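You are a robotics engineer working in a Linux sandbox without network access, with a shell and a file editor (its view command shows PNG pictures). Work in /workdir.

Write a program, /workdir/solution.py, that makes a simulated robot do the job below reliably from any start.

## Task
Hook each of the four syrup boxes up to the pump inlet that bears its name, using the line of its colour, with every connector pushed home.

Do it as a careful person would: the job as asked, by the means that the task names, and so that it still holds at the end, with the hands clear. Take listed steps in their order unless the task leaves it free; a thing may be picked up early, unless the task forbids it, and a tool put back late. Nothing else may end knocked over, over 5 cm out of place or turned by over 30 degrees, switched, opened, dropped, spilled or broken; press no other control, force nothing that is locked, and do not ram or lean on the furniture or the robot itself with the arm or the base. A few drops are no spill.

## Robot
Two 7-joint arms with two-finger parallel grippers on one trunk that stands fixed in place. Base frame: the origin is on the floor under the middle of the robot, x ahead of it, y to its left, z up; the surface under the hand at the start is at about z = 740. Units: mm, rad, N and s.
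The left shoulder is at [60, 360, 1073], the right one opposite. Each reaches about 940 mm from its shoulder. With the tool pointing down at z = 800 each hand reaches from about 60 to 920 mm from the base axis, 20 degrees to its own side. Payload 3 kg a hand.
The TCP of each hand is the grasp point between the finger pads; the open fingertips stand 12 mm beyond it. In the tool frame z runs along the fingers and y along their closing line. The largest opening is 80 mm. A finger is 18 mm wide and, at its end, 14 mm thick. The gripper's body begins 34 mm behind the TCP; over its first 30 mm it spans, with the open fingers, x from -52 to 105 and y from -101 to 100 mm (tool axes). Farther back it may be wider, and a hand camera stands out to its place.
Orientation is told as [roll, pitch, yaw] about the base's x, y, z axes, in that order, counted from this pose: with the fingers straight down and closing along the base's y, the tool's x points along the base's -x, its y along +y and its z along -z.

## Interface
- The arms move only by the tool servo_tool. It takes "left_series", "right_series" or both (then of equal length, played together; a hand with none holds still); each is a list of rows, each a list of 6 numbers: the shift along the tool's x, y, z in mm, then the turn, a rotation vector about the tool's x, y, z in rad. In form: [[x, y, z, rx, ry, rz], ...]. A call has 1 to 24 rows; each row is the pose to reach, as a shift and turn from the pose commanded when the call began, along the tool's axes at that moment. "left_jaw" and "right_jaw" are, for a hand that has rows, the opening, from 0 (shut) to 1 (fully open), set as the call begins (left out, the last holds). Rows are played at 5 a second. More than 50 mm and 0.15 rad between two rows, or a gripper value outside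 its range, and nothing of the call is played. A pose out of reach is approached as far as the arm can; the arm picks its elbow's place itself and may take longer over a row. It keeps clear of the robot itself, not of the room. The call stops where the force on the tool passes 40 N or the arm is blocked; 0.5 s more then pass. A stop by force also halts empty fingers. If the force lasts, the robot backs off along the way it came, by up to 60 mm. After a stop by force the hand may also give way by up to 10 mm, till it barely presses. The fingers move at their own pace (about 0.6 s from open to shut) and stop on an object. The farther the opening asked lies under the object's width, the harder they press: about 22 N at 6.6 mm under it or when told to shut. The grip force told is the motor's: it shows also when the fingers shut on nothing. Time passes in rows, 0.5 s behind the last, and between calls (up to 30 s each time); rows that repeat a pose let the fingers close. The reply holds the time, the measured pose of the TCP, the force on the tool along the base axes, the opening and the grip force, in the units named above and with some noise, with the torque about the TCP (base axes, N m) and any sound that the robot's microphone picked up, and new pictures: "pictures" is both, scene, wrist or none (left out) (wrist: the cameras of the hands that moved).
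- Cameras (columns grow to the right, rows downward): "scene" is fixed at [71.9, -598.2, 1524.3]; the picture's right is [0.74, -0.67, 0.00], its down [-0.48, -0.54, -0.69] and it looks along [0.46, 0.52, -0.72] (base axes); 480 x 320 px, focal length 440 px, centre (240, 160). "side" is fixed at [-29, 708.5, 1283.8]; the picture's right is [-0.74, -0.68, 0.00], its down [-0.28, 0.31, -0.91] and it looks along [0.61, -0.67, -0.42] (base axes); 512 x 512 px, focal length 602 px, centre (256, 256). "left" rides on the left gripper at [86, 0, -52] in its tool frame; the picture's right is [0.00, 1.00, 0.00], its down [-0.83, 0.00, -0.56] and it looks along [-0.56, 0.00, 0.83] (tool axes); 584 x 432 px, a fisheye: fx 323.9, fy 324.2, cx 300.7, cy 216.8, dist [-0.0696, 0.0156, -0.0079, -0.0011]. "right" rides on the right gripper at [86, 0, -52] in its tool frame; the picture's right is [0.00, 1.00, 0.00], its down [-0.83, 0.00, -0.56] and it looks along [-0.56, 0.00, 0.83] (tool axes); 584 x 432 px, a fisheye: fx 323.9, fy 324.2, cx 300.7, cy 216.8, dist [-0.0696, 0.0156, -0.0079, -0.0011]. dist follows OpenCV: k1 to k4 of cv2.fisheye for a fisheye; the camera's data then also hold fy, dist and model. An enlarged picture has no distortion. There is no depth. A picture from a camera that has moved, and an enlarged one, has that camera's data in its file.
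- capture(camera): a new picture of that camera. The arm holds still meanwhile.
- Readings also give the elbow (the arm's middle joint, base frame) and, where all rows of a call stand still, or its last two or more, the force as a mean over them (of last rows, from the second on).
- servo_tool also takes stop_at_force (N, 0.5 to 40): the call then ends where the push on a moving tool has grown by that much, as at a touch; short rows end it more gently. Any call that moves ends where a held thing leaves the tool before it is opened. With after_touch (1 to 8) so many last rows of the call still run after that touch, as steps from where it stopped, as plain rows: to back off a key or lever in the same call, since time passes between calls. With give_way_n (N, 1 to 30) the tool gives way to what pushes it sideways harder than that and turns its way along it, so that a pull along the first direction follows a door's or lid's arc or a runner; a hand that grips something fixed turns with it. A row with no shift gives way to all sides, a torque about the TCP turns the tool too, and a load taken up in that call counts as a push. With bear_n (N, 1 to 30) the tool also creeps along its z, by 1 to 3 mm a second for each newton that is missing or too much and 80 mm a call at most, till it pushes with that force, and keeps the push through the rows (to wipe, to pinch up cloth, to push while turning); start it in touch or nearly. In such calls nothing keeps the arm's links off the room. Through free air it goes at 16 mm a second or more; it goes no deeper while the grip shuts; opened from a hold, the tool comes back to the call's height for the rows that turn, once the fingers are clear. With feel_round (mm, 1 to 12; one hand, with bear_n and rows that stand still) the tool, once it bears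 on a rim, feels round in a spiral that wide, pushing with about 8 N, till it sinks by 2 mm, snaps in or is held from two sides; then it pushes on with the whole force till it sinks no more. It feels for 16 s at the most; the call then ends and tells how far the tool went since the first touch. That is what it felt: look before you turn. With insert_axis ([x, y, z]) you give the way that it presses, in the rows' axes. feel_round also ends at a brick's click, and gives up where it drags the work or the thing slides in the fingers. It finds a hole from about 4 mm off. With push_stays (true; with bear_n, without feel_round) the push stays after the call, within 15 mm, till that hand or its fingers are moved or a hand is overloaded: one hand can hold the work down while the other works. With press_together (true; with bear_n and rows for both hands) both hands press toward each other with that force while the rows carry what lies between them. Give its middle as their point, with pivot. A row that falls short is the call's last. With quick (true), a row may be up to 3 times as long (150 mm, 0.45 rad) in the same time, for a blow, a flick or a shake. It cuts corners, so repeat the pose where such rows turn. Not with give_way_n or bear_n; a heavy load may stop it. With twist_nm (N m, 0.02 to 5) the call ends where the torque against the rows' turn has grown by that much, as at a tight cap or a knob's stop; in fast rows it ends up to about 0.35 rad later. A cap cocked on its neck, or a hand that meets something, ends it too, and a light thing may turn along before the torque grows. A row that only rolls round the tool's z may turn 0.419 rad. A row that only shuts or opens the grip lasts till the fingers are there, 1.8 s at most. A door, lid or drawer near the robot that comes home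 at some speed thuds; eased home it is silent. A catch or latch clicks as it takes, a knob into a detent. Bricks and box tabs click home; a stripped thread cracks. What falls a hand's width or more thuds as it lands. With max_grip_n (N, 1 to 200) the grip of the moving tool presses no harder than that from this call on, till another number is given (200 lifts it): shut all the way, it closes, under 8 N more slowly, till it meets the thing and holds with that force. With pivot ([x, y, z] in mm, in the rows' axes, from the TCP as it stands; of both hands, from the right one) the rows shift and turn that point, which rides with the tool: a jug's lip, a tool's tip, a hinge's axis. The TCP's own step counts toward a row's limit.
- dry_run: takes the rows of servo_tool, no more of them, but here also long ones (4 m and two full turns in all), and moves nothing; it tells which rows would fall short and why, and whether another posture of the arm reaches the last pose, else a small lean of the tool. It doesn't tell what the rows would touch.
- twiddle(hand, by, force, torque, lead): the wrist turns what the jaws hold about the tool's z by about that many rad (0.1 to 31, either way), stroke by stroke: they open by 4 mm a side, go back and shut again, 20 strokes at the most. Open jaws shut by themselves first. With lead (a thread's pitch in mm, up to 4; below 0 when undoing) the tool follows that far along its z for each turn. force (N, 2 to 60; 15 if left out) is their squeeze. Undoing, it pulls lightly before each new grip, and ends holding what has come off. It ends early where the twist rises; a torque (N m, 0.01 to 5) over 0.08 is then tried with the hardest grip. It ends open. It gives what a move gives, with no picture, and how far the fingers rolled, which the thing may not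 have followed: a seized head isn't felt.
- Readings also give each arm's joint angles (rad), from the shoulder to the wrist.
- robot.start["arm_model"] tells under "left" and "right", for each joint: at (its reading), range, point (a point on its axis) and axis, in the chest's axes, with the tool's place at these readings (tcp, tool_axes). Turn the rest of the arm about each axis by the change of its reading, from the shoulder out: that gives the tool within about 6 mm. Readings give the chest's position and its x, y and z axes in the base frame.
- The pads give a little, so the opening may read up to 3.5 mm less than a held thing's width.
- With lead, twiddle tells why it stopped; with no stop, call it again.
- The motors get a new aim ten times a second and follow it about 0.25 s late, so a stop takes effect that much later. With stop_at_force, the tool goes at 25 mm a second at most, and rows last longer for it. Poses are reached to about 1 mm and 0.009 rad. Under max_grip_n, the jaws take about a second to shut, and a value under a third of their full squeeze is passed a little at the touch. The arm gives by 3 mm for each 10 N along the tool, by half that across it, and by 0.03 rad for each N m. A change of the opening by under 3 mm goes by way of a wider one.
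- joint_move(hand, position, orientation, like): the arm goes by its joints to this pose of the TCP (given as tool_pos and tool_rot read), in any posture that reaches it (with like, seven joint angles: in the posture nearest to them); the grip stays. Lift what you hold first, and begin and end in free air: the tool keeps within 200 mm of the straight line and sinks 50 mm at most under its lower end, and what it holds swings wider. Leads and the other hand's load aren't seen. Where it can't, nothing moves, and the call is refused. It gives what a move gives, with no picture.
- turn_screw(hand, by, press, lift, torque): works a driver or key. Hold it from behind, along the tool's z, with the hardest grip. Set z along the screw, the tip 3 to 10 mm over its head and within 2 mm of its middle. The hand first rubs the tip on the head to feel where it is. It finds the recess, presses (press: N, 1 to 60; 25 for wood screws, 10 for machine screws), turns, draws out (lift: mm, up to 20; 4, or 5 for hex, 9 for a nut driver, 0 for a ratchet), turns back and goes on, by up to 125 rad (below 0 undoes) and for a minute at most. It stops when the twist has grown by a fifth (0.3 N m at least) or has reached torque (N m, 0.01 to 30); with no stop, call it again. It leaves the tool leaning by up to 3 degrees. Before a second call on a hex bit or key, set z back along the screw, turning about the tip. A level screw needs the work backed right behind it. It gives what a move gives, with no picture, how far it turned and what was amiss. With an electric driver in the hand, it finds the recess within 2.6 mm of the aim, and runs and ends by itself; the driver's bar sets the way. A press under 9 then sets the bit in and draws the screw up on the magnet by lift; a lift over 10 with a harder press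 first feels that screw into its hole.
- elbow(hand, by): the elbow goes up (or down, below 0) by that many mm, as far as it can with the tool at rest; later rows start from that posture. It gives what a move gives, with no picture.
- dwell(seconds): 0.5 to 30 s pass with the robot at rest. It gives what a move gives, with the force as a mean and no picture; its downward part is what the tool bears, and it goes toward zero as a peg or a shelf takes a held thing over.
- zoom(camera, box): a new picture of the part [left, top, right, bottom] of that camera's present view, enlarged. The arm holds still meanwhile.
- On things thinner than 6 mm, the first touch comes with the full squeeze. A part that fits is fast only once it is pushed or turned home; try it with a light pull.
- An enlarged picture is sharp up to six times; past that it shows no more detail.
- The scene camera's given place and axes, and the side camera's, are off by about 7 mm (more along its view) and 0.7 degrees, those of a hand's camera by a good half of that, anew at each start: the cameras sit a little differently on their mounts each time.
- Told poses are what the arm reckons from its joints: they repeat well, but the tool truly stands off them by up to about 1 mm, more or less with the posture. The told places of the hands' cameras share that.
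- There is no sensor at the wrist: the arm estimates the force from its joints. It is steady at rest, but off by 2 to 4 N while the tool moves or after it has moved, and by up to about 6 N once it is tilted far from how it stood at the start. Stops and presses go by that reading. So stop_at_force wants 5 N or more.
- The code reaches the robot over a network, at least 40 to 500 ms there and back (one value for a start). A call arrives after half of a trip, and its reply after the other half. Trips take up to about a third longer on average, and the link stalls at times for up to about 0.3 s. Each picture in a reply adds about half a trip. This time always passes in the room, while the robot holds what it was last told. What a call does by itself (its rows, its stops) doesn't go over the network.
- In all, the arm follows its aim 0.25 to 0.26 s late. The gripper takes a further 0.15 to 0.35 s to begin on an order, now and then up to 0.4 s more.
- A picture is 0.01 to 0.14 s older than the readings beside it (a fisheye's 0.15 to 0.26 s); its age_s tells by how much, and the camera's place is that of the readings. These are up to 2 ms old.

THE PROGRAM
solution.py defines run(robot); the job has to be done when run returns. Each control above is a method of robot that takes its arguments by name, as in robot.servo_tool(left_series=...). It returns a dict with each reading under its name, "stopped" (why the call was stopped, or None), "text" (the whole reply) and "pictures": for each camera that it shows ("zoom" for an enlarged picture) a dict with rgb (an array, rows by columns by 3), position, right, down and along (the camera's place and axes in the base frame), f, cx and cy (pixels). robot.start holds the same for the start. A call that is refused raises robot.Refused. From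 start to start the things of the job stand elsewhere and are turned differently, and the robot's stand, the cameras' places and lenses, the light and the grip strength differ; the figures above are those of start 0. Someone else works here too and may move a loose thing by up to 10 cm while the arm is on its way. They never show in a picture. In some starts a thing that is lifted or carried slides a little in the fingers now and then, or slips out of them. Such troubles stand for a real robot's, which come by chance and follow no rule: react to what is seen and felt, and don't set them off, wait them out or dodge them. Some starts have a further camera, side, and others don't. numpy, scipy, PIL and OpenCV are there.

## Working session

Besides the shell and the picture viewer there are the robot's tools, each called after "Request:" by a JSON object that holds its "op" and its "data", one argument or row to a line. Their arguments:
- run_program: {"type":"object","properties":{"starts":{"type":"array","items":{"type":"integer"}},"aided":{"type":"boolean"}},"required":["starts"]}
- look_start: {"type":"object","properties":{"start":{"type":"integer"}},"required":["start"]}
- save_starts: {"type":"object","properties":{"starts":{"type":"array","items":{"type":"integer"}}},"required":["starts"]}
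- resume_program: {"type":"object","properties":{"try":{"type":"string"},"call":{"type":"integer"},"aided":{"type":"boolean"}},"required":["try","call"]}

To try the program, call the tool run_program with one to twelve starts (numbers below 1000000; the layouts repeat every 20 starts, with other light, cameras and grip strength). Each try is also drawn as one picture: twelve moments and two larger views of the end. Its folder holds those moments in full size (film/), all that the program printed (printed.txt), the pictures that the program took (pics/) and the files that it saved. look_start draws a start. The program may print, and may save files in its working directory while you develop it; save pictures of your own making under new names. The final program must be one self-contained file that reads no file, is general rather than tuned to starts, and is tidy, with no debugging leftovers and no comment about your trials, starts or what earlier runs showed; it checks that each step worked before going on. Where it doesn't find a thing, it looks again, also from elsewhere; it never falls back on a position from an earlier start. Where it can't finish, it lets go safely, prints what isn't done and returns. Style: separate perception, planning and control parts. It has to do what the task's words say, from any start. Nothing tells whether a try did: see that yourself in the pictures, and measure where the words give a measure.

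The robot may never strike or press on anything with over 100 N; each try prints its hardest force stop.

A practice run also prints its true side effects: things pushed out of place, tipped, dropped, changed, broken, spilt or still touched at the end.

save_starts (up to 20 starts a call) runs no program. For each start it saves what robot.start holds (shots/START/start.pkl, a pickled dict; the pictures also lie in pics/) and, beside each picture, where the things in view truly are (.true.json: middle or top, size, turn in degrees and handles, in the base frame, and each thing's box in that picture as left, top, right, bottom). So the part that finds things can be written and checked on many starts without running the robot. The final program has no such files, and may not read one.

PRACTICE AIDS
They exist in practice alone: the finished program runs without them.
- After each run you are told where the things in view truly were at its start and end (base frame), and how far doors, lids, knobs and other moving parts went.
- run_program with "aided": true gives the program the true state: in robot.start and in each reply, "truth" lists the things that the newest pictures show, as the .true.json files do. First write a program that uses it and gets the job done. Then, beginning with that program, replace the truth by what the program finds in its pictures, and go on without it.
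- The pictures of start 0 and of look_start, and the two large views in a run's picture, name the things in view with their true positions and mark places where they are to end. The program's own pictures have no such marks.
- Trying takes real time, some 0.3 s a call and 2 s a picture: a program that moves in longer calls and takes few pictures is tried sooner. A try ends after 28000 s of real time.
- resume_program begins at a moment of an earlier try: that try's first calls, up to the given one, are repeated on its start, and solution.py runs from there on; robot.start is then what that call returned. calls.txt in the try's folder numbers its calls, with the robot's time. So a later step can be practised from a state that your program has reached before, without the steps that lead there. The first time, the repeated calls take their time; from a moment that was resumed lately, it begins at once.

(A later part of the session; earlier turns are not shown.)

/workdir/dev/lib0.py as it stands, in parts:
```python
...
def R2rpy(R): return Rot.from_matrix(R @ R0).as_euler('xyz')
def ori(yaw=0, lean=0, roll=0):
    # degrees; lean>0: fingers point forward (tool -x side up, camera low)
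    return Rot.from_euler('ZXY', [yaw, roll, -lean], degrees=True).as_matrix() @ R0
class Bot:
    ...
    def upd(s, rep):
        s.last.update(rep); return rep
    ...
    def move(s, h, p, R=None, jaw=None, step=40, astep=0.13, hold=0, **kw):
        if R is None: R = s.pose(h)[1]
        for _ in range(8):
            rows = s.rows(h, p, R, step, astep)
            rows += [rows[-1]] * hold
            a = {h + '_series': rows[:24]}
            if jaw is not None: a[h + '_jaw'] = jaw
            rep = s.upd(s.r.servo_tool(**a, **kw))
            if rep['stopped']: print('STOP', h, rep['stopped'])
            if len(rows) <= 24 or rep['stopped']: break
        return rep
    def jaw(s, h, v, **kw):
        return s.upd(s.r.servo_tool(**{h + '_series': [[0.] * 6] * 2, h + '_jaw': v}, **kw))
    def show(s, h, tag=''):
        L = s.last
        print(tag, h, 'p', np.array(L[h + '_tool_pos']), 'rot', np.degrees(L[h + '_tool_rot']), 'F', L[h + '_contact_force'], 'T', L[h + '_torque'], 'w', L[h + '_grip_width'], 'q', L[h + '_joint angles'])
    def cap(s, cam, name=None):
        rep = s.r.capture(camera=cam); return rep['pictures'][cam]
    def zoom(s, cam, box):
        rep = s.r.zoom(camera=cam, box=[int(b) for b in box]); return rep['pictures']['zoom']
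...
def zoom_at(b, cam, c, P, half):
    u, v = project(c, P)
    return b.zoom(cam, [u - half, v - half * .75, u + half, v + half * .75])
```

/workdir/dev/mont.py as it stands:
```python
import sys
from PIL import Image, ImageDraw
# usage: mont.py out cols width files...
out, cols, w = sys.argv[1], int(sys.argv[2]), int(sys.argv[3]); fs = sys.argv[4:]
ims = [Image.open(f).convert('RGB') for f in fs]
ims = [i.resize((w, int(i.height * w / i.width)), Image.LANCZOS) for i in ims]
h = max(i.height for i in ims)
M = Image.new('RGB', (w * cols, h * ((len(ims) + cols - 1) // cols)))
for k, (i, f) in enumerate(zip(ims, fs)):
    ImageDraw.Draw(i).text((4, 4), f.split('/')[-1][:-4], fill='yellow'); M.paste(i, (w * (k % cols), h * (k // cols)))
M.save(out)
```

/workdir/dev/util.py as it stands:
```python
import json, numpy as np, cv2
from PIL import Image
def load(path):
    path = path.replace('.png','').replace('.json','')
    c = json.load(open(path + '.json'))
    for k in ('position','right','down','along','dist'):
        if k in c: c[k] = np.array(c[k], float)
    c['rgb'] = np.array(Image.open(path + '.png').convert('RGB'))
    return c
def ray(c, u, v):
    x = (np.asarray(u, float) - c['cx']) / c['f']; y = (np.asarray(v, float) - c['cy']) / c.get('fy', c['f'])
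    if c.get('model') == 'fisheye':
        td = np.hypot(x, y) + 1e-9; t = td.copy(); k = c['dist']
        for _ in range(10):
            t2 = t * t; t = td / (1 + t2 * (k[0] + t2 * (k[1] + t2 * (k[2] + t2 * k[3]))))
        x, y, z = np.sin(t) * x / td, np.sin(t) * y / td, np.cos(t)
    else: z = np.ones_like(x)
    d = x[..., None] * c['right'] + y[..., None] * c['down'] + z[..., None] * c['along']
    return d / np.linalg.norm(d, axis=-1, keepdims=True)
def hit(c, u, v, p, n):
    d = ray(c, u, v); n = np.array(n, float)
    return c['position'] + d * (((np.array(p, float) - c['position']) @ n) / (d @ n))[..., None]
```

Request:
{"op": "run_program", "data": {
  "starts": [0],
  "aided": true
}}

```text
start 0: the program ran to its end; ended at 43 s after 37 calls; force stops 0; side effects: none; picture: runs/004_start0/film.png
truly, at the start (base frame, mm): orange syrup line middle [431.0, -97.0, 744.0]; orange connector middle [382.0, 194.0, 751.0], turned 10.0 degrees; orange connector middle [481.0, -388.0, 751.0], turned -171.0 degrees; red syrup line middle [490.0, 58.0, 747.0]; red connector middle [462.0, 351.0, 751.0], turned 1.0 degrees; red connector middle [542.0, -232.0, 755.0], turned -169.0 degrees; brown syrup line middle [515.0, -73.0, 744.0]; brown connector middle [493.0, 222.0, 751.0], turned 4.0 degrees; brown connector middle [532.0, -367.0, 751.0], turned -176.0 degrees; green syrup line middle [589.0, 108.0, 744.0]; green connector middle [603.0, 402.0, 751.0], turned -3.0 degrees; green connector middle [570.0, -187.0, 751.0], turned 177.0 degrees; lime syrup box middle [725.0, 188.0, 835.0], turned -80.0 degrees; cola syrup box middle [763.0, 360.0, 835.0], turned -88.0 degrees; orange syrup box middle [723.0, -213.0, 835.0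], turned -91.0 degrees; tea syrup box middle [756.0, -361.0, 835.0], turned -88.0 degrees
truly, at the end (base frame, mm): orange syrup line middle [437.0, -46.0, 752.0]; orange connector middle [378.0, 226.0, 751.0], turned 7.0 degrees; orange connector middle [627.0, -212.0, 790.0], turned -91.0 degrees; red syrup line middle [490.0, 58.0, 747.0]; red connector middle [462.0, 351.0, 751.0], turned 1.0 degrees; red connector middle [542.0, -232.0, 755.0], turned -169.0 degrees; brown syrup line middle [515.0, -73.0, 744.0]; brown connector middle [493.0, 222.0, 751.0], turned 4.0 degrees; brown connector middle [532.0, -367.0, 751.0], turned -176.0 degrees; green syrup line middle [589.0, 108.0, 744.0]; green connector middle [603.0, 402.0, 751.0], turned -3.0 degrees; green connector middle [570.0, -187.0, 751.0], turned 177.0 degrees; orange syrup box middle [727.0, -214.0, 835.0], turned -91.0 degrees; tea syrup box middle [756.0, -361.0, 835.0], turned -88.0 degrees; lime syrup box middle [725.0, 188.0, 835.0], turned -80.0 degrees; cola syrup box middle [763.0, 360.0, 835.0], turned -88.0 degrees
 0.04] w 21.6 q [-1.749, -0.714, 2.084, 2.637, 0.525, 0.279, 1.314]
 right p [ 537.  -209.   813.7] rot [ -0.4  -28.07  -0.92] F [1.6, 1.0, -1.8] T [0.01, 0.03, 0.28] w 21.6 q [-2.185, -0.485, 2.539, 2.608, -0.127, -0.319, 0.616]
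 right p [ 588.6 -211.   793.2] rot [  0.29 -28.07  -1.03] F [2.2, 0.9, -2.0] T [-0.12, 0.12, 0.06] w 21.6 q [-2.395, -0.588, 2.672, 2.433, -0.222, -0.293, 0.651]
   T orange connector [378.0, 226.0, 751.0] 11.0 90
   T orange connector [601.0, -211.0, 788.0] -91.0 90
g2 right p [ 595.5 -210.   794.3] rot [ -0.11 -27.9   -0.8 ] F [1.0, 0.9, -2.9] T [-0.09, -0.02, 0.03] w 21.6 q [-2.405, -0.59, 2.679, 2.409, -0.229, -0.267, 0.651]
g0 right p [ 596.2 -210.8  794.2] rot [ -0.11 -27.9   -0.8 ] F [0.9, 1.1, -2.7] T [-0.16, 0.02, 0.06] w 21.6 q [-2.409, -0.592, 2.679, 2.407, -0.23, -0.267, 0.649]
g-2 right p [ 598.1 -210.3  794.2] rot [ -0.11 -28.02  -1.2 ] F [-5.5, 2.2, 0.1] T [-0.09, -0.11, 0.04] w 21.6 q [-2.405, -0.595, 2.677, 2.402, -0.225, -0.264, 0.654]
g-4 right p [ 601.3 -210.1  794.8] rot [  0.29 -28.48  -1.43] F [-3.0, 2.3, -0.3] T [-0.13, -0.13, 0.02] w 21.6 q [-2.414, -0.6, 2.683, 2.395, -0.227, -0.276, 0.656]
g-6 right p [ 603.9 -210.7  794.9] rot [  0.23 -27.79  -0.63] F [-1.6, 3.6, 1.0] T [-0.19, -0.23, 0.11] w 21.6 q [-2.447, -0.593, 2.705, 2.384, -0.251, -0.257, 0.648]
g-8 right p [ 604.7 -210.7  794.4] rot [ -0.11 -28.02  -0.8 ] F [-5.0, 3.6, 2.7] T [-0.23, -0.33, 0.08] w 21.6 q [-2.433, -0.599, 2.695, 2.381, -0.241, -0.255, 0.651]
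g-10 right p [ 605.2 -210.5  793.6] rot [  0.   -28.3   -1.09] F [-7.1, 4.9, 3.0] T [-0.24, -0.32, 0.16] w 21.6 q [-2.426, -0.606, 2.688, 2.381, -0.234, -0.265, 0.654]
g-12 right p [ 607.2 -210.7  793.5] rot [ -0.11 -27.62  -0.8 ] F [-13.0, 3.9, 3.1] T [-0.27, -0.22, 0.16] w 21.6 q [-2.449, -0.6, 2.707, 2.37, -0.25, -0.244, 0.651]
g-14 right p [ 610.4 -210.6  793.6] rot [ -0.11 -27.62  -0.97] F [-15.8, 3.8, 4.4] T [-0.24, -0.22, 0.13] w 21.6 q [-2.454, -0.604, 2.71, 2.358, -0.25, -0.236, 0.654]
heard: snap
g-16 right p [ 610.5 -210.6  793.6] rot [  0.17 -27.62  -1.2 ] F [-20.9, 4.5, 3.5] T [-0.27, -0.14, 0.19] w 21.6 q [-2.464, -0.602, 2.717, 2.358, -0.251, -0.236, 0.654]
g-18 right p [ 618.3 -211.7  793.7] rot [  0.29 -28.59  -1.2 ] F [-11.0, 3.2, 1.6] T [-0.19, -0.14, 0.18] w 21.6 q [-2.464, -0.62, 2.712, 2.34, -0.25, -0.253, 0.654]
   T orange connector [378.0, 226.0, 751.0] 7.0 90
   T orange connector [627.0, -212.0, 790.0] -91.0 90
   T orange syrup box [727.0, -214.0, 835.0] -91.0 0
```

```bash
cd /workdir; head -8 runs/004_start0/printed.txt | cut -c1-700; ls runs/004_start0/pics/ | grep png | tr '\n' ' '; python3 dev/mont.py view/m.png 4 440 runs/004_start0/pics/*zoom*.png
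```

```text
 right p [ 478.6 -376.3  815.8] rot [  0.23 -27.9  -81.3 ] F [0.3, 1.2, -0.5] T [-0.17, -0.3, 0.13] w 40.0 q [-1.707, -0.7, 2.037, 2.648, 0.499, 0.3, 1.332]
{'stopped': None, 'text': 'every row is in reach', 'every row is in reach': '', 'truth': [{'name': 'orange syrup line', 'centre': [431.0, -97.0, 744.0], 'corners': [[387.0, 167.0, 751.0], [477.0, -361.0, 751.0], [477.0, -361.0, 751.0], [387.0, 167.0, 751.0]], 'top_z': 751.0}, {'name': 'orange connector', 'centre': [382.0, 194.0, 751.0], 'size': [22.0, 22.0, 58.0], 'yaw': 10.0, 'tilt': 90, 'foot_top_z': [740.0, 762.0]}, {'name': 'orange connector', 'centre': [481.0, -388.0, 751.0], 'size': [22.0, 22.0, 58.0], 'yaw': -171.0, 'tilt': 90, 'foot_top_z': [740.0, 762.0]}, {'name': 'red syrup line', 'centre': [490.0, 58.0, 747.0], 'corners': [[462.0, 324.0, 751.0], [537.0, -206.0, 756.0], [537.0, -2
 right p [ 479.3 -375.7  756.4] rot [ -0.23 -28.19 -80.9 ] F [-0.5, 2.2, 0.3] T [-0.07, -0.35, 0.17] w 40.0 q [-1.929, -0.792, 2.297, 2.58, 0.574, 0.183, 1.328]
 right p [ 479.1 -375.7  756.5] rot [ -0.29 -28.19 -80.79] F [-0.7, 2.4, 0.3] T [-0.09, -0.35, 0.17] w 21.6 q [-1.929, -0.791, 2.297, 2.58, 0.574, 0.183, 1.328]
22.5
 right p [ 479.6 -376.5  806.3] rot [  0.11 -27.79 -80.9 ] F [0.0, 1.3, -1.2] T [-0.09, -0.01, 0.04] w 21.6 q [-1.749, -0.714, 2.084, 2.637, 0.525, 0.279, 1.314]
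 right p [ 537.  -209.   813.7] rot [ -0.4  -28.07  -0.92] F [1.6, 1.0, -1.8] T [0.01, 0.03, 0.28] w 21.6 q [-2.185, -0.485, 2.539, 2.608, -0.127, -0.319, 0.616]
 right p [ 588.6 -211.   793.2] rot [  0.29 -28.07  -1.03] F [2.2, 0.9, -2.0] T [-0.12, 0.12, 0.06] w 21.6 q [-2.395, -0.588, 2.672, 2.433, -0.222, -0.293, 0.651]
000_left.png 000_right.png 000_scene.png 000_side.png 003_right.png 006_right.png 007_zoom.png 010_right.png 011_zoom.png 014_right.png 015_zoom.png 017_right.png 018_zoom.png 021_left.png 022_zoom.png 037_zoom.png 038_right.png 039_zoom.png 043_left.png 044_zoom.png 
```

View /workdir/view/m.png

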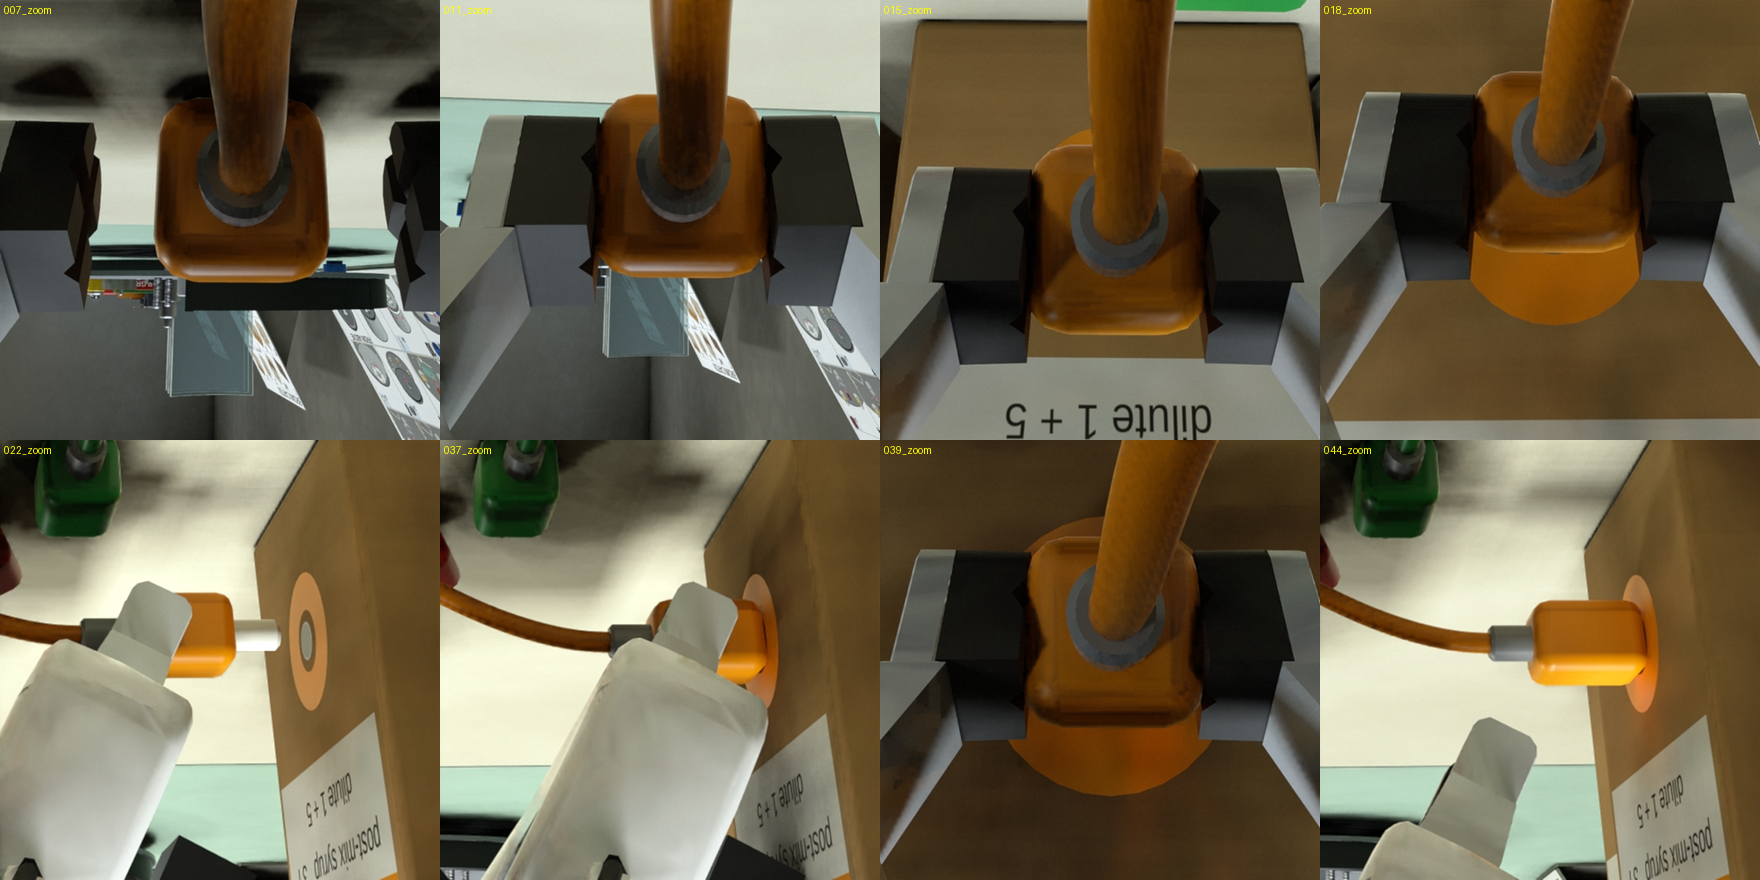

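```bash
cd /workdir/dev
cat > kin.py <<'EOF'
import numpy as np
from lib0 import *
LO = np.array([-2.862, -1.728, -2.862, 0.105, -2.862, -0.576, -3.648]); HI = np.array([2.862, 1.728, 2.862, 3.037, 2.862, 3.124, 2.077])
def Rz(a):
    a = np.asarray(a, float); c, s, o = np.cos(a), np.sin(a), np.zeros_like(a)
    return np.stack([c, -s, o, s, c, o, o, o, o + 1], -1).reshape(a.shape + (3, 3))
def Ry(a):
    a = np.asarray(a, float); c, s, o = np.cos(a), np.sin(a), np.zeros_like(a)
    return np.stack([c, o, s, o, o + 1, o, -s, o, c], -1).reshape(a.shape + (3, 3))
A = np.array([82.5, 0, 316.]); B = np.array([-82.5, 0, 384.]); C = np.array([-88., 0, 207]); S = np.array([60, -360, 1073.])
M = np.diag([1., -1, 1])
def fk(q, hand='right'):
    R3 = Rz(q[0]) @ Ry(q[1]) @ Rz(q[2]); R4 = R3 @ Ry(q[3]); R6 = R4 @ Rz(q[4]) @ Ry(q[5])
    p = S + R3 @ A + R4 @ B + R6 @ C; R = R6 @ Rz(q[6])
    return (M @ p, M @ R @ M) if hand == 'left' else (p, R)
def ik(p, R, hand='right', n=180):
    if hand == 'left': p, R = M @ p, M @ R @ M
    q7 = np.linspace(LO[6], HI[6], n)
    R6 = R @ Rz(-q7); v = p - R6 @ C - S
    a, b = np.linalg.norm(A), np.linalg.norm(B)
    with np.errstate(invalid='ignore'):
        q4 = np.arctan2(A[0], A[2]) - np.arctan2(B[0], B[2]) + np.arccos(((v * v).sum(1) - a * a - b * b) / (2 * a * b))
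        v4 = Ry(-q4) @ A + B; v6 = np.einsum('nji,nj->ni', R6, v)
        out = []
        for sg in (1, -1):
            q6 = -np.arctan2(v6[:, 0], v6[:, 2]) + sg * np.arccos(v4[:, 2] / np.hypot(v6[:, 0], v6[:, 2]))
            q6 = (q6 + 1.8) % (2 * np.pi) - 1.8
            w = np.einsum('nij,nj->ni', Ry(q6), v6)
            q5 = np.arctan2(0 * q4, v4[:, 0]) - np.arctan2(w[:, 1], w[:, 0]); q5 = (q5 + np.pi) % (2 * np.pi) - np.pi
            R3 = R6 @ Ry(-q6) @ Rz(-q5) @ Ry(-q4)
            for s2 in (1, -1):
                q2 = s2 * np.arccos(R3[:, 2, 2]); q1 = np.arctan2(s2 * R3[:, 1, 2], s2 * R3[:, 0, 2]); q3 = np.arctan2(s2 * R3[:, 2, 1], -s2 * R3[:, 2, 0])
                out.append(np.c_[q1, q2, q3, q4, q5, q6, q7, S + R3 @ A, S + v])
    o = np.concatenate(out); return o[~np.isnan(o).any(1)]
def margin(o): return np.minimum(o[:, :7] - LO, HI - o[:, :7]).min(1)
EOF
python3 -c "
from kin import *
print(fk([-2.464, -0.62, 2.712, 2.34, -0.25, -0.253, 0.654])[0],'618.3 -211.7 793.7')
p,R=fk([0.206, -0.084, -0.19, 2.576, 1.028, 0.953, -2.316],'left');print(p,np.degrees(R2rpy(R)),'479.3 250 950.6')
o=ik(p,R,'left'); print(max(np.abs(fk(q,'left')[0]-p).max() for q in o))
def best(p,R):
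    o=ik(np.array(p,float),R); 
    if not len(o): return -9
    o=o[o[:,9]>1000]
    return margin(o).max() if len(o) else -9
for lean in (20,28,33):
  for yaw in (0,-30):
    print('insert lean',lean,'yaw',yaw,' cols y=-480..200')
    for x in (420,460,500,540,580,640):
        print(x,' '.join('%5.2f'%best([x,y,794],ori(yaw,lean)) for y in (-480,-420,-360,-300,-240,-180,-100,0,100,200)))
for lean in (28,):
  for yaw in (-90,-120,-60):
    print('pick lean',lean,'yaw',yaw)
    for x in (220,260,300,360,440,520,600):
        print(x,' '.join('%5.2f'%best([x,y,756],ori(yaw,lean)) for y in (-480,-420,-360,-300,-240,-180,-100,0,100,200)))
"
```

```text
[ 618.54 -211.15  793.38] 618.3 -211.7 793.7
[479.18 250.21 950.5 ] [  0.44 -45.18 -90.44] 479.3 250 950.6
7.389644451905042e-13
insert lean 20 yaw 0  cols y=-480..200
420  0.50  0.44  0.43  0.44  0.49  0.55  0.53  0.70  0.89  0.94
460  0.58  0.55  0.53  0.55  0.58  0.57  0.61  0.78  0.89  0.92
500  0.62  0.61  0.61  0.61  0.61  0.63  0.70  0.85  0.89  0.89
540  0.68  0.67  0.66  0.66  0.68  0.71  0.80  0.88  0.90  0.85
580  0.77  0.75  0.74  0.74  0.77  0.81  0.86  0.88  0.95  0.78
640  0.94  0.91  0.90  0.90  0.90  0.88  0.87  0.92  0.86  0.63
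insert lean 20 yaw -30  cols y=-480..200
420  0.48  0.46  0.47  0.49  0.37  0.42  0.55  0.74  0.84  0.70
460  0.58  0.56  0.54  0.49  0.46  0.51  0.63  0.80  0.84  0.70
500  0.62  0.59  0.56  0.53  0.55  0.62  0.72  0.88  0.83  0.68
540  0.68  0.64  0.62  0.62  0.66  0.72  0.80  0.95  0.82  0.67
580  0.76  0.73  0.73  0.74  0.77  0.81  0.89  0.93  0.80  0.63
640  0.89  0.87  0.87  0.88  0.88  0.89  0.92  0.89  0.74  0.49
insert lean 28 yaw 0  cols y=-480..200
420  0.41  0.35  0.33  0.35  0.41  0.50  0.62  0.70  0.80  0.86
460  0.50  0.45  0.43  0.45  0.50  0.59  0.67  0.77  0.80  0.85
500  0.60  0.56  0.54  0.55  0.61  0.69  0.73  0.77  0.80  0.83
540  0.71  0.66  0.65  0.66  0.71  0.75  0.79  0.77  0.79  0.81
580  0.80  0.78  0.76  0.78  0.80  0.84  0.71  0.77  0.81  0.77
640  0.94  0.91  0.91  0.87  0.83  0.79  0.77  0.77  0.85  0.66
insert lean 28 yaw -30  cols y=-480..200
420  0.39  0.38  0.40  0.46  0.50  0.42  0.54  0.72  0.74  0.61
460  0.50  0.48  0.51  0.56  0.52  0.51  0.61  0.78  0.74  0.61
500  0.60  0.60  0.62  0.61  0.57  0.61  0.70  0.85  0.74  0.61
540  0.72  0.70  0.68  0.66  0.66  0.70  0.77  0.86  0.74  0.60
580  0.80  0.77  0.76  0.69  0.76  0.79  0.82  0.84  0.72  0.57
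640  0.79  0.78  0.73  0.77  0.78  0.79  0.83  0.81  0.68  0.48
insert lean 33 yaw 0  cols y=-480..200
420  0.36  0.29  0.26  0.29  0.36  0.46  0.62  0.60  0.74  0.80
460  0.44  0.38  0.36  0.38  0.44  0.54  0.69  0.63  0.74  0.80
500  0.54  0.48  0.46  0.48  0.53  0.62  0.75  0.66  0.73  0.78
540  0.62  0.56  0.54  0.56  0.62  0.70  0.76  0.69  0.73  0.77
580  0.69  0.63  0.61  0.63  0.68  0.76  0.74  0.70  0.73  0.74
640  0.82  0.76  0.74  0.76  0.82  0.78  0.68  0.70  0.80  0.67
insert lean 33 yaw -30  cols y=-480..200
420  0.33  0.33  0.37  0.44  0.52  0.42  0.53  0.70  0.67  0.56
460  0.43  0.43  0.47  0.53  0.55  0.51  0.60  0.76  0.68  0.56
500  0.53  0.54  0.57  0.63  0.61  0.60  0.68  0.80  0.68  0.56
540  0.63  0.65  0.68  0.69  0.68  0.70  0.75  0.79  0.67  0.54
580  0.71  0.75  0.76  0.73  0.65  0.72  0.76  0.78  0.67  0.53
640  0.78  0.76  0.74  0.66  0.70  0.72  0.78  0.75  0.64  0.45
pick lean 28 yaw -90
220  0.18  0.20  0.27  0.23  0.13  0.27  0.48  0.74  0.79  0.67
260  0.28  0.30  0.32  0.19  0.21  0.33  0.53  0.78  0.74  0.64
300  0.38  0.40  0.27  0.19  0.29  0.40  0.59  0.74  0.69  0.58
360  0.37  0.28  0.28  0.33  0.42  0.53  0.67  0.65  0.61  0.49
440  0.49  0.47  0.48  0.51  0.58  0.51  0.51  0.51  0.48  0.35
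520  0.67  0.66  0.67  0.67  0.58  0.51  0.38  0.38  0.32 -9.00
600  0.77  0.73  0.67  0.61  0.54  0.48  0.36  0.22  0.06 -9.00
pick lean 28 yaw -120
220  0.32  0.29  0.20  0.10  0.19  0.32  0.50  0.74  0.96  0.83
260  0.28  0.21  0.13  0.18  0.28  0.39  0.56  0.80  0.92  0.80
300  0.21  0.19  0.22  0.28  0.37  0.47  0.64  0.86  0.87  0.76
360  0.36  0.36  0.38  0.44  0.52  0.61  0.76  0.86  0.80  0.67
440  0.56  0.55  0.58  0.64  0.70  0.75  0.77  0.76  0.70  0.51
520  0.58  0.51  0.48  0.54  0.61  0.64  0.65  0.64  0.54 -9.00
600  0.49  0.45  0.38  0.42  0.48  0.51  0.51  0.48 -9.00 -9.00
pick lean 28 yaw -60
220  0.02  0.06  0.14  0.25  0.27  0.19  0.39  0.61  0.54  0.45
260  0.12  0.15  0.21  0.31  0.27  0.24  0.43  0.54  0.48  0.38
300  0.22  0.24  0.30  0.39  0.26  0.30  0.47  0.48  0.42  0.32
360  0.37  0.38  0.43  0.36  0.31  0.40  0.55  0.53  0.40  0.26
440  0.58  0.57  0.46  0.45  0.50  0.57  0.68  0.55  0.42  0.27
520  0.70  0.65  0.62  0.64  0.67  0.72  0.69  0.55  0.42  0.26
600  0.72  0.74  0.76  0.80  0.80  0.74  0.66  0.54  0.38 -9.00
```

```bash
cd /workdir/dev && cat >> util.py <<'EOF'
import glob
def truth(s):
    T = {}
    for f in glob.glob(f'/workdir/shots/{s % 20}/pics/*.true.json'):
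        for t in json.load(open(f))['things']: T[(t['name'], tuple(t['centre']))] = t
    return list(T.values())
EOF
python3 -c "
from util import *
def d2(a): return np.array([np.cos(np.radians(a)),np.sin(np.radians(a))])
for s in range(20):
    T=truth(s); boxes=[t for t in T if 'box' in t['name']]
    def dist(P):
        out=1e9
        for b in boxes:
            q=np.atleast_2d(P)-b['centre'][:2]; u=np.abs(q@d2(b['yaw']))-55; v=np.abs(q@d2(b['yaw']+90))-85
            out=min(out,(np.hypot(np.maximum(u,0),np.maximum(v,0))+np.minimum(np.maximum(u,v),0)).min())
        return out
    line=''
    for t in sorted(T,key=lambda t:t['name']):
        if 'conn' not in t['name']: continue
        c=np.array(t['centre'][:2]); a=d2(t['yaw']+90); l=d2(t['yaw'])
        def clear(skew):
            a2=d2(t['yaw']+90+skew); l2=d2(t['yaw']+skew)
            P=np.array([c-12*a+a2*i+l2*j for i in (3,-25,-70) for j in np.linspace(-102,102,21)]+[c+a*13]); return dist(P)
        if clear(0)<4:
            sg=-1 if a[1]>0 else 1
            need=next((k for k in range(0,95,5) if clear(sg*k)>=4),None)
            line+=' %s%s d=%d skew=%s |'%(t['name'][:2],'L' if a[1]>0 else 'R',dist(c),need)
    print(s,line)
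"
```

```text
0  grL d=73 skew=45 | grR d=68 skew=25 | reR d=95 skew=15 |
1  brL d=41 skew=5 | brR d=36 skew=55 | grL d=47 skew=65 | grR d=62 skew=35 |
2  brR d=76 skew=10 | grL d=50 skew=45 |
3  grL d=80 skew=25 | grR d=61 skew=45 |
4  brL d=63 skew=55 | grR d=41 skew=60 |
5  brL d=89 skew=5 | grL d=49 skew=85 | grR d=58 skew=55 | reL d=58 skew=25 |
6  grL d=78 skew=55 | grR d=125 skew=10 |
7  grL d=48 skew=30 |
8  brR d=60 skew=40 | grL d=34 skew=75 | grR d=40 skew=None |
9  brL d=96 skew=50 | brR d=44 skew=60 | grL d=32 skew=85 |
10  brL d=82 skew=30 | brR d=38 skew=35 |
11  brL d=61 skew=45 | grL d=58 skew=30 | grR d=101 skew=25 |
12  grR d=50 skew=50 |
13  brR d=75 skew=15 | grR d=56 skew=15 |
14  brR d=78 skew=75 | grL d=71 skew=30 | grR d=67 skew=40 |
15  grL d=54 skew=50 | grR d=69 skew=5 |
16  brL d=99 skew=25 | brR d=64 skew=20 | grL d=132 skew=5 |
17  brR d=88 skew=5 | grL d=47 skew=75 | grR d=32 skew=None |
18  grL d=77 skew=50 |
19  brL d=101 skew=10 | grL d=33 skew=85 | grR d=32 skew=75 |
```

```bash
cd /workdir/dev
cat > e4.py <<'EOF'
def dirv(a): return np.array([np.cos(np.radians(a)), np.sin(np.radians(a)), 0])
def truth(rep, name):
    for t in rep.get('truth', []):
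        if name in t['name'] and t['centre'][1] < 50: print('   T', t['name'], t['centre'], t.get('yaw'), t.get('tilt')); return t
def run(robot):
    b = Bot(robot); h = 'right'
    b.move('left', [470, 140, 930], ori(-90, 20))
    for lean, off, dst, dyaw in [(25, 0, [470, -130], 30), (35, 0, [570, -187], -30), (10, 0, [440, -187], 0), (25, -3, [500, -150], 60)]:
        rep = robot.capture(camera='left'); t = truth(rep, 'green conn'); cl = rep['pictures']['left']
        C = np.array(t['centre'], float); ang = t['yaw'] + 90
        ang = (ang + 180) % 360 - 180
        C = C - 1 * dirv(ang)
        R = ori(ang + 90, lean)
        G = C - R[:, 2] * 18.5 + R[:, 0] * off
        b.move(h, G + [0, 0, 80], R, jaw=0.55)
        b.move(h, G + [0, 0, 10], R, step=20)
        b.move(h, G - [0, 0, 3], R, step=2, stop_at_force=5); b.show(h, 'planned z %.1f' % G[2])
        b.jaw(h, 0); b.show(h)
        c = b.cap(h); zoom_at(b, h, c, C, 110)
        b.move(h, G + [0, 0, 50], R, step=20); b.show(h)
        R2 = ori(ang + 90 + dyaw, lean); G2 = np.r_[dst, 751] - R2[:, 2] * 18.5
        b.move(h, G2 + [0, 0, 50], R2, step=25); b.show(h)
        rep = robot.capture(camera=h); truth(rep, 'green conn'); c = rep['pictures'][h]; zoom_at(b, h, c, np.r_[dst, 801], 110)
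        b.move(h, G2 + [0, 0, 8], R2, step=20)
        b.move(h, G2 - [0, 0, 2], R2, step=2, stop_at_force=5); b.show(h)
        b.jaw(h, 0.55)
        b.move(h, G2 + [0, 0, 100], R2)
    rep = robot.capture(camera='left'); t = truth(rep, 'green conn')
EOF
cat lib0.py e4.py | sed "s/, 'T', L\[h + '_torque'\]//; s/, 'q', L\[h + '_joint angles'\]//; s/rep\['stopped'\])$/rep['stopped'][:20])/" > ../solution.py
```

```text
(no output)
```

Request:
{"op": "run_program", "data": {
  "starts": [0],
  "aided": true
}}

```text
start 0: the program ran to its end; ended at 69 s after 62 calls; force stops 0; side effects: none; picture: runs/005_start0/film.png
truly, at the start (base frame, mm): orange syrup line middle [431.0, -97.0, 744.0]; orange connector middle [382.0, 194.0, 751.0], turned 10.0 degrees; orange connector middle [481.0, -388.0, 751.0], turned -171.0 degrees; red syrup line middle [490.0, 58.0, 747.0]; red connector middle [462.0, 351.0, 751.0], turned 1.0 degrees; red connector middle [542.0, -232.0, 755.0], turned -169.0 degrees; brown syrup line middle [515.0, -73.0, 744.0]; brown connector middle [493.0, 222.0, 751.0], turned 4.0 degrees; brown connector middle [532.0, -367.0, 751.0], turned -176.0 degrees; green syrup line middle [589.0, 108.0, 744.0]; green connector middle [603.0, 402.0, 751.0], turned -3.0 degrees; green connector middle [570.0, -187.0, 751.0], turned 177.0 degrees; lime syrup box middle [725.0, 188.0, 835.0], turned -80.0 degrees; cola syrup box middle [763.0, 360.0, 835.0], turned -88.0 degrees; orange syrup box middle [723.0, -213.0, 835.0], turned -91.0 degrees; tea syrup box middle [756.0, -361.0, 835.0], turned -88.0 degrees
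truly, at the end (base frame, mm): orange syrup line middle [432.0, -96.0, 744.0]; orange connector middle [382.0, 194.0, 751.0], turned 10.0 degrees; orange connector middle [481.0, -387.0, 751.0], turned -170.0 degrees; red syrup line middle [490.0, 57.0, 747.0]; red connector middle [462.0, 351.0, 751.0], turned 1.0 degrees; red connector middle [537.0, -235.0, 755.0], turned -169.0 degrees; brown syrup line middle [514.0, -73.0, 744.0]; brown connector middle [493.0, 222.0, 751.0], turned 4.0 degrees; brown connector middle [532.0, -368.0, 751.0], turned -176.0 degrees; green syrup line middle [535.0, 109.0, 746.0]; green connector middle [606.0, 386.0, 751.0], turned -6.0 degrees; green connector middle [497.0, -155.0, 754.0], turned -145.0 degrees; orange syrup box middle [723.0, -213.0, 835.0], turned -91.0 degrees; lime syrup box middle [725.0, 188.0, 835.0], turned -80.0 degrees; tea syrup box middle [756.0, -361.0, 835.0], turned -88.0 degrees; cola syrup box middle [763.0, 360.0, 835.0], turned -88.0 degrees
   T green connector [570.0, -187.0, 751.0] 177.0 90
planned z 767.8 right p [ 561.9 -184.5  765.9] rot [ -0.11 -24.98  -2.69] F [0.8, 2.2, -0.2] w 43.9
 right p [ 561.8 -184.9  765.7] rot [  0.11 -25.1   -2.92] F [1.0, 1.4, -1.7] w 31.3
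 right p [ 562.9 -186.   816.9] rot [  0.11 -24.98  -3.32] F [0.6, 1.6, -2.0] w 31.3
 right p [ 462.4 -133.9  817.5] rot [  0.   -24.98  27.22] F [2.1, 0.3, -3.3] w 31.3
   T green connector [471.0, -131.0, 803.0] -153.0 90
 right p [ 462.6 -133.8  766. ] rot [  0.11 -24.98  27.1 ] F [1.3, 1.2, -2.2] w 31.3
   T green connector [468.0, -143.0, 751.0] -167.0 90
planned z 766.2 right p [ 457.3 -145.1  764.2] rot [  0.52 -35.01  13.18] F [1.8, 0.9, -1.3] w 44.3
 right p [ 457.1 -145.1  764.3] rot [  0.52 -35.01  13.18] F [1.5, 1.1, -2.6] w 31.3
 right p [ 457.3 -144.2  815.4] rot [ -0.11 -35.29  12.89] F [0.4, 1.8, -3.9] w 31.3
 right p [ 560.  -183.4  816.2] rot [ -0.29 -34.78 -16.62] F [0.9, 1.5, -3.1] w 31.3
   T green connector [570.0, -188.0, 803.0] 163.0 91
 right p [ 559.6 -184.3  764.7] rot [  0.17 -35.01 -17.02] F [1.0, 1.0, -0.9] w 31.3
   T green connector [570.0, -189.0, 751.0] 162.0 90
planned z 769.2 right p [ 567.1 -187.3  768. ] rot [  0.   -10.08 -18.11] F [-0.3, 0.2, 2.0] w 44.3
 right p [ 567.  -187.1  768.1] rot [  0.11 -10.08 -18.11] F [0.1, 0.0, 2.7] w 31.3
 right p [ 567.4 -187.7  817.9] rot [  0.   -10.08 -18.11] F [1.8, 1.2, -2.2] w 31.3
 right p [ 437.  -186.1  819.6] rot [  0.11 -10.08 -18.11] F [0.9, 1.3, -1.2] w 31.0
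   T green connector [439.0, -188.0, 800.0] 162.0 90
STOP right stopped in row 4 (ri
 right p [ 436.3 -184.3  775.9] rot [ -0.17  -9.91 -17.93] F [0.5, 2.1, 1.2] w 31.0
   T green connector [436.0, -187.0, 755.0] 158.0 84
planned z 773.0 right p [ 431.8 -184.3  771.6] rot [ -0.23 -25.1  -22.12] F [-0.3, 1.3, 2.7] w 43.9
 right p [ 431.7 -184.3  771.7] rot [  0.17 -24.69 -22.  ] F [0.7, 1.4, 1.7] w 31.3
 right p [ 432.  -184.3  821.3] rot [  0.   -25.21 -22.52] F [0.9, 1.3, -1.7] w 31.3
 right p [ 494.2 -154.3  817.8] rot [ -0.11 -24.98  38.22] F [0.1, -0.1, -2.7] w 31.3
   T green connector [498.0, -153.0, 800.0] -142.0 91
STOP right stopped in row 5 (ri
 right p [ 493.8 -155.3  771.5] rot [  0.4  -24.92  37.82] F [0.4, -0.2, -1.8] w 31.3
   T green connector [497.0, -155.0, 754.0] -145.0 90
```

```bash
cd /workdir; d=$(ls -d runs/*/ | tail -1); cat $d/printed.txt | cut -c1-150 | head -18; python3 dev/mont.py view/m.png 4 400 $d/pics/*zoom*.png
```

```text
   T green connector [570.0, -187.0, 751.0] 177.0 90
planned z 767.8 right p [ 561.9 -184.5  765.9] rot [ -0.11 -24.98  -2.69] F [0.8, 2.2, -0.2] w 43.9
 right p [ 561.8 -184.9  765.7] rot [  0.11 -25.1   -2.92] F [1.0, 1.4, -1.7] w 31.3
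 right p [ 562.9 -186.   816.9] rot [  0.11 -24.98  -3.32] F [0.6, 1.6, -2.0] w 31.3
 right p [ 462.4 -133.9  817.5] rot [  0.   -24.98  27.22] F [2.1, 0.3, -3.3] w 31.3
   T green connector [471.0, -131.0, 803.0] -153.0 90
 right p [ 462.6 -133.8  766. ] rot [  0.11 -24.98  27.1 ] F [1.3, 1.2, -2.2] w 31.3
   T green connector [468.0, -143.0, 751.0] -167.0 90
planned z 766.2 right p [ 457.3 -145.1  764.2] rot [  0.52 -35.01  13.18] F [1.8, 0.9, -1.3] w 44.3
 right p [ 457.1 -145.1  764.3] rot [  0.52 -35.01  13.18] F [1.5, 1.1, -2.6] w 31.3
 right p [ 457.3 -144.2  815.4] rot [ -0.11 -35.29  12.89] F [0.4, 1.8, -3.9] w 31.3
 right p [ 560.  -183.4  816.2] rot [ -0.29 -34.78 -16.62] F [0.9, 1.5, -3.1] w 31.3
   T green connector [570.0, -188.0, 803.0] 163.0 91
 right p [ 559.6 -184.3  764.7] rot [  0.17 -35.01 -17.02] F [1.0, 1.0, -0.9] w 31.3
   T green connector [570.0, -189.0, 751.0] 162.0 90
planned z 769.2 right p [ 567.1 -187.3  768. ] rot [  0.   -10.08 -18.11] F [-0.3, 0.2, 2.0] w 44.3
 right p [ 567.  -187.1  768.1] rot [  0.11 -10.08 -18.11] F [0.1, 0.0, 2.7] w 31.3
 right p [ 567.4 -187.7  817.9] rot [  0.   -10.08 -18.11] F [1.8, 1.2, -2.2] w 31.3
```

View /workdir/view/m.png

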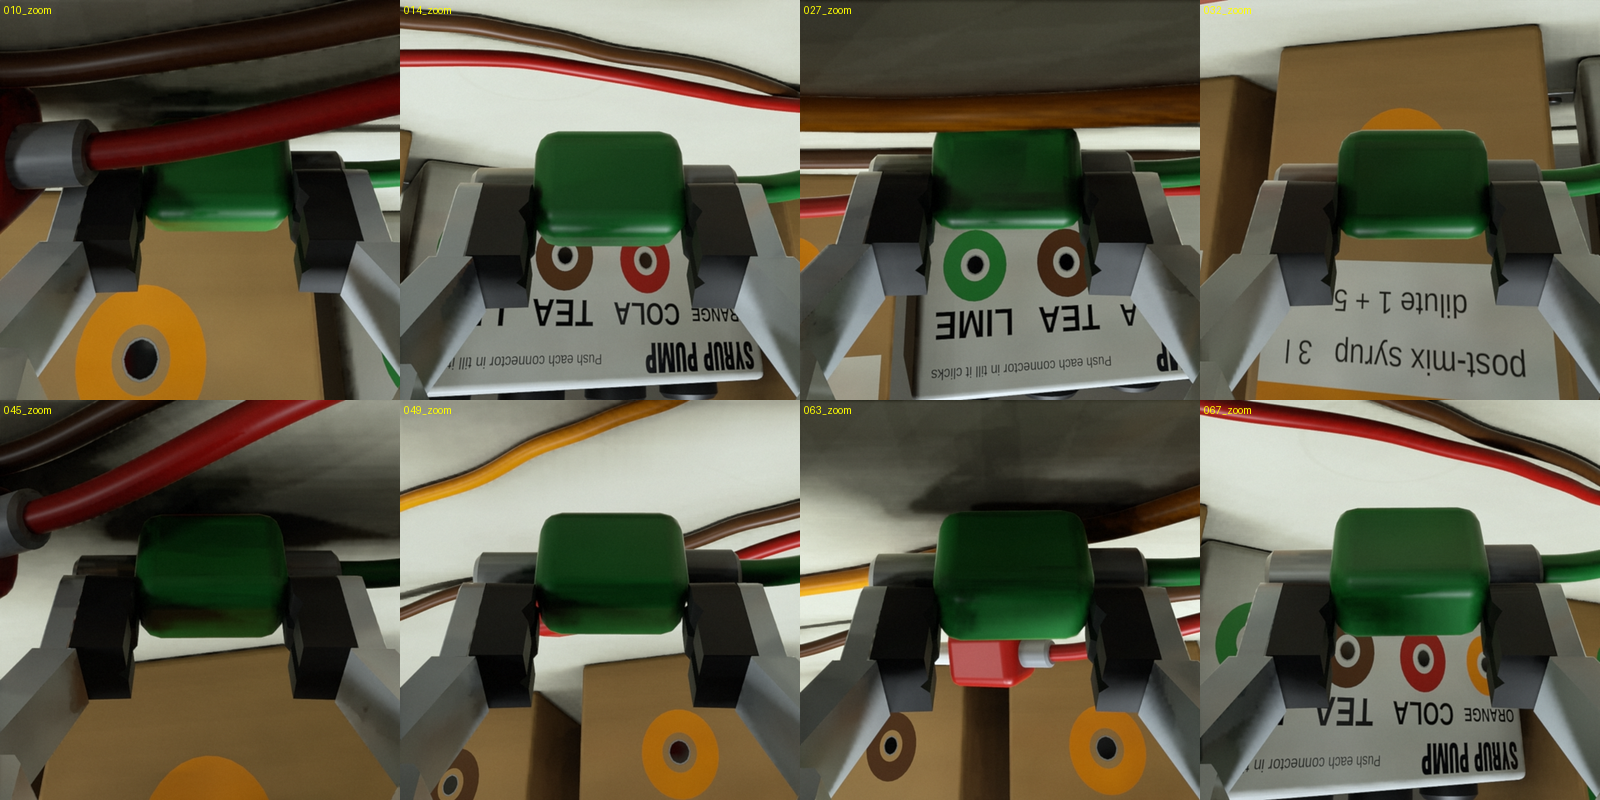

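```bash
cd /workdir/dev
cat > e5.py <<'EOF'
CAM = np.array([86., 0, -52])
def run(robot):
    b = Bot(robot); log = []
    def shot(h):
        rep = robot.capture(camera=h); b.upd(rep)
        log.append((h, {k: v for k, v in rep.items() if k.startswith(h)}, rep['pictures'][h]))
    b.move('left', [400, 380, 1100], ori(0))
    for h, s in (('right', -1), ('left', 1)):
        for cam, yaw, lean in [((270, 230, 1170), 0, -12), ((300, 400, 1030), -45, 12), ((250, 150, 980), 0, 22), ((300, -20, 1030), 45, 12), ((270, 230, 1170), 0, -12)]:
            R = ori(s * yaw, lean); p = np.array(cam) * [1, s, 1] - R @ CAM
            b.move(h, p, R); shot(h)
        c = log[-1][2]
        z = b.zoom(h, [100, 190, 500, 430]); log.append((h, log[-1][1], z))
        b.move(h, [400, 380 * s, 1100], ori(0))
    pickle.dump(log, open('log.pkl', 'wb'))
EOF
cat lib0.py e5.py > ../solution.py
```

```text
(no output)
```

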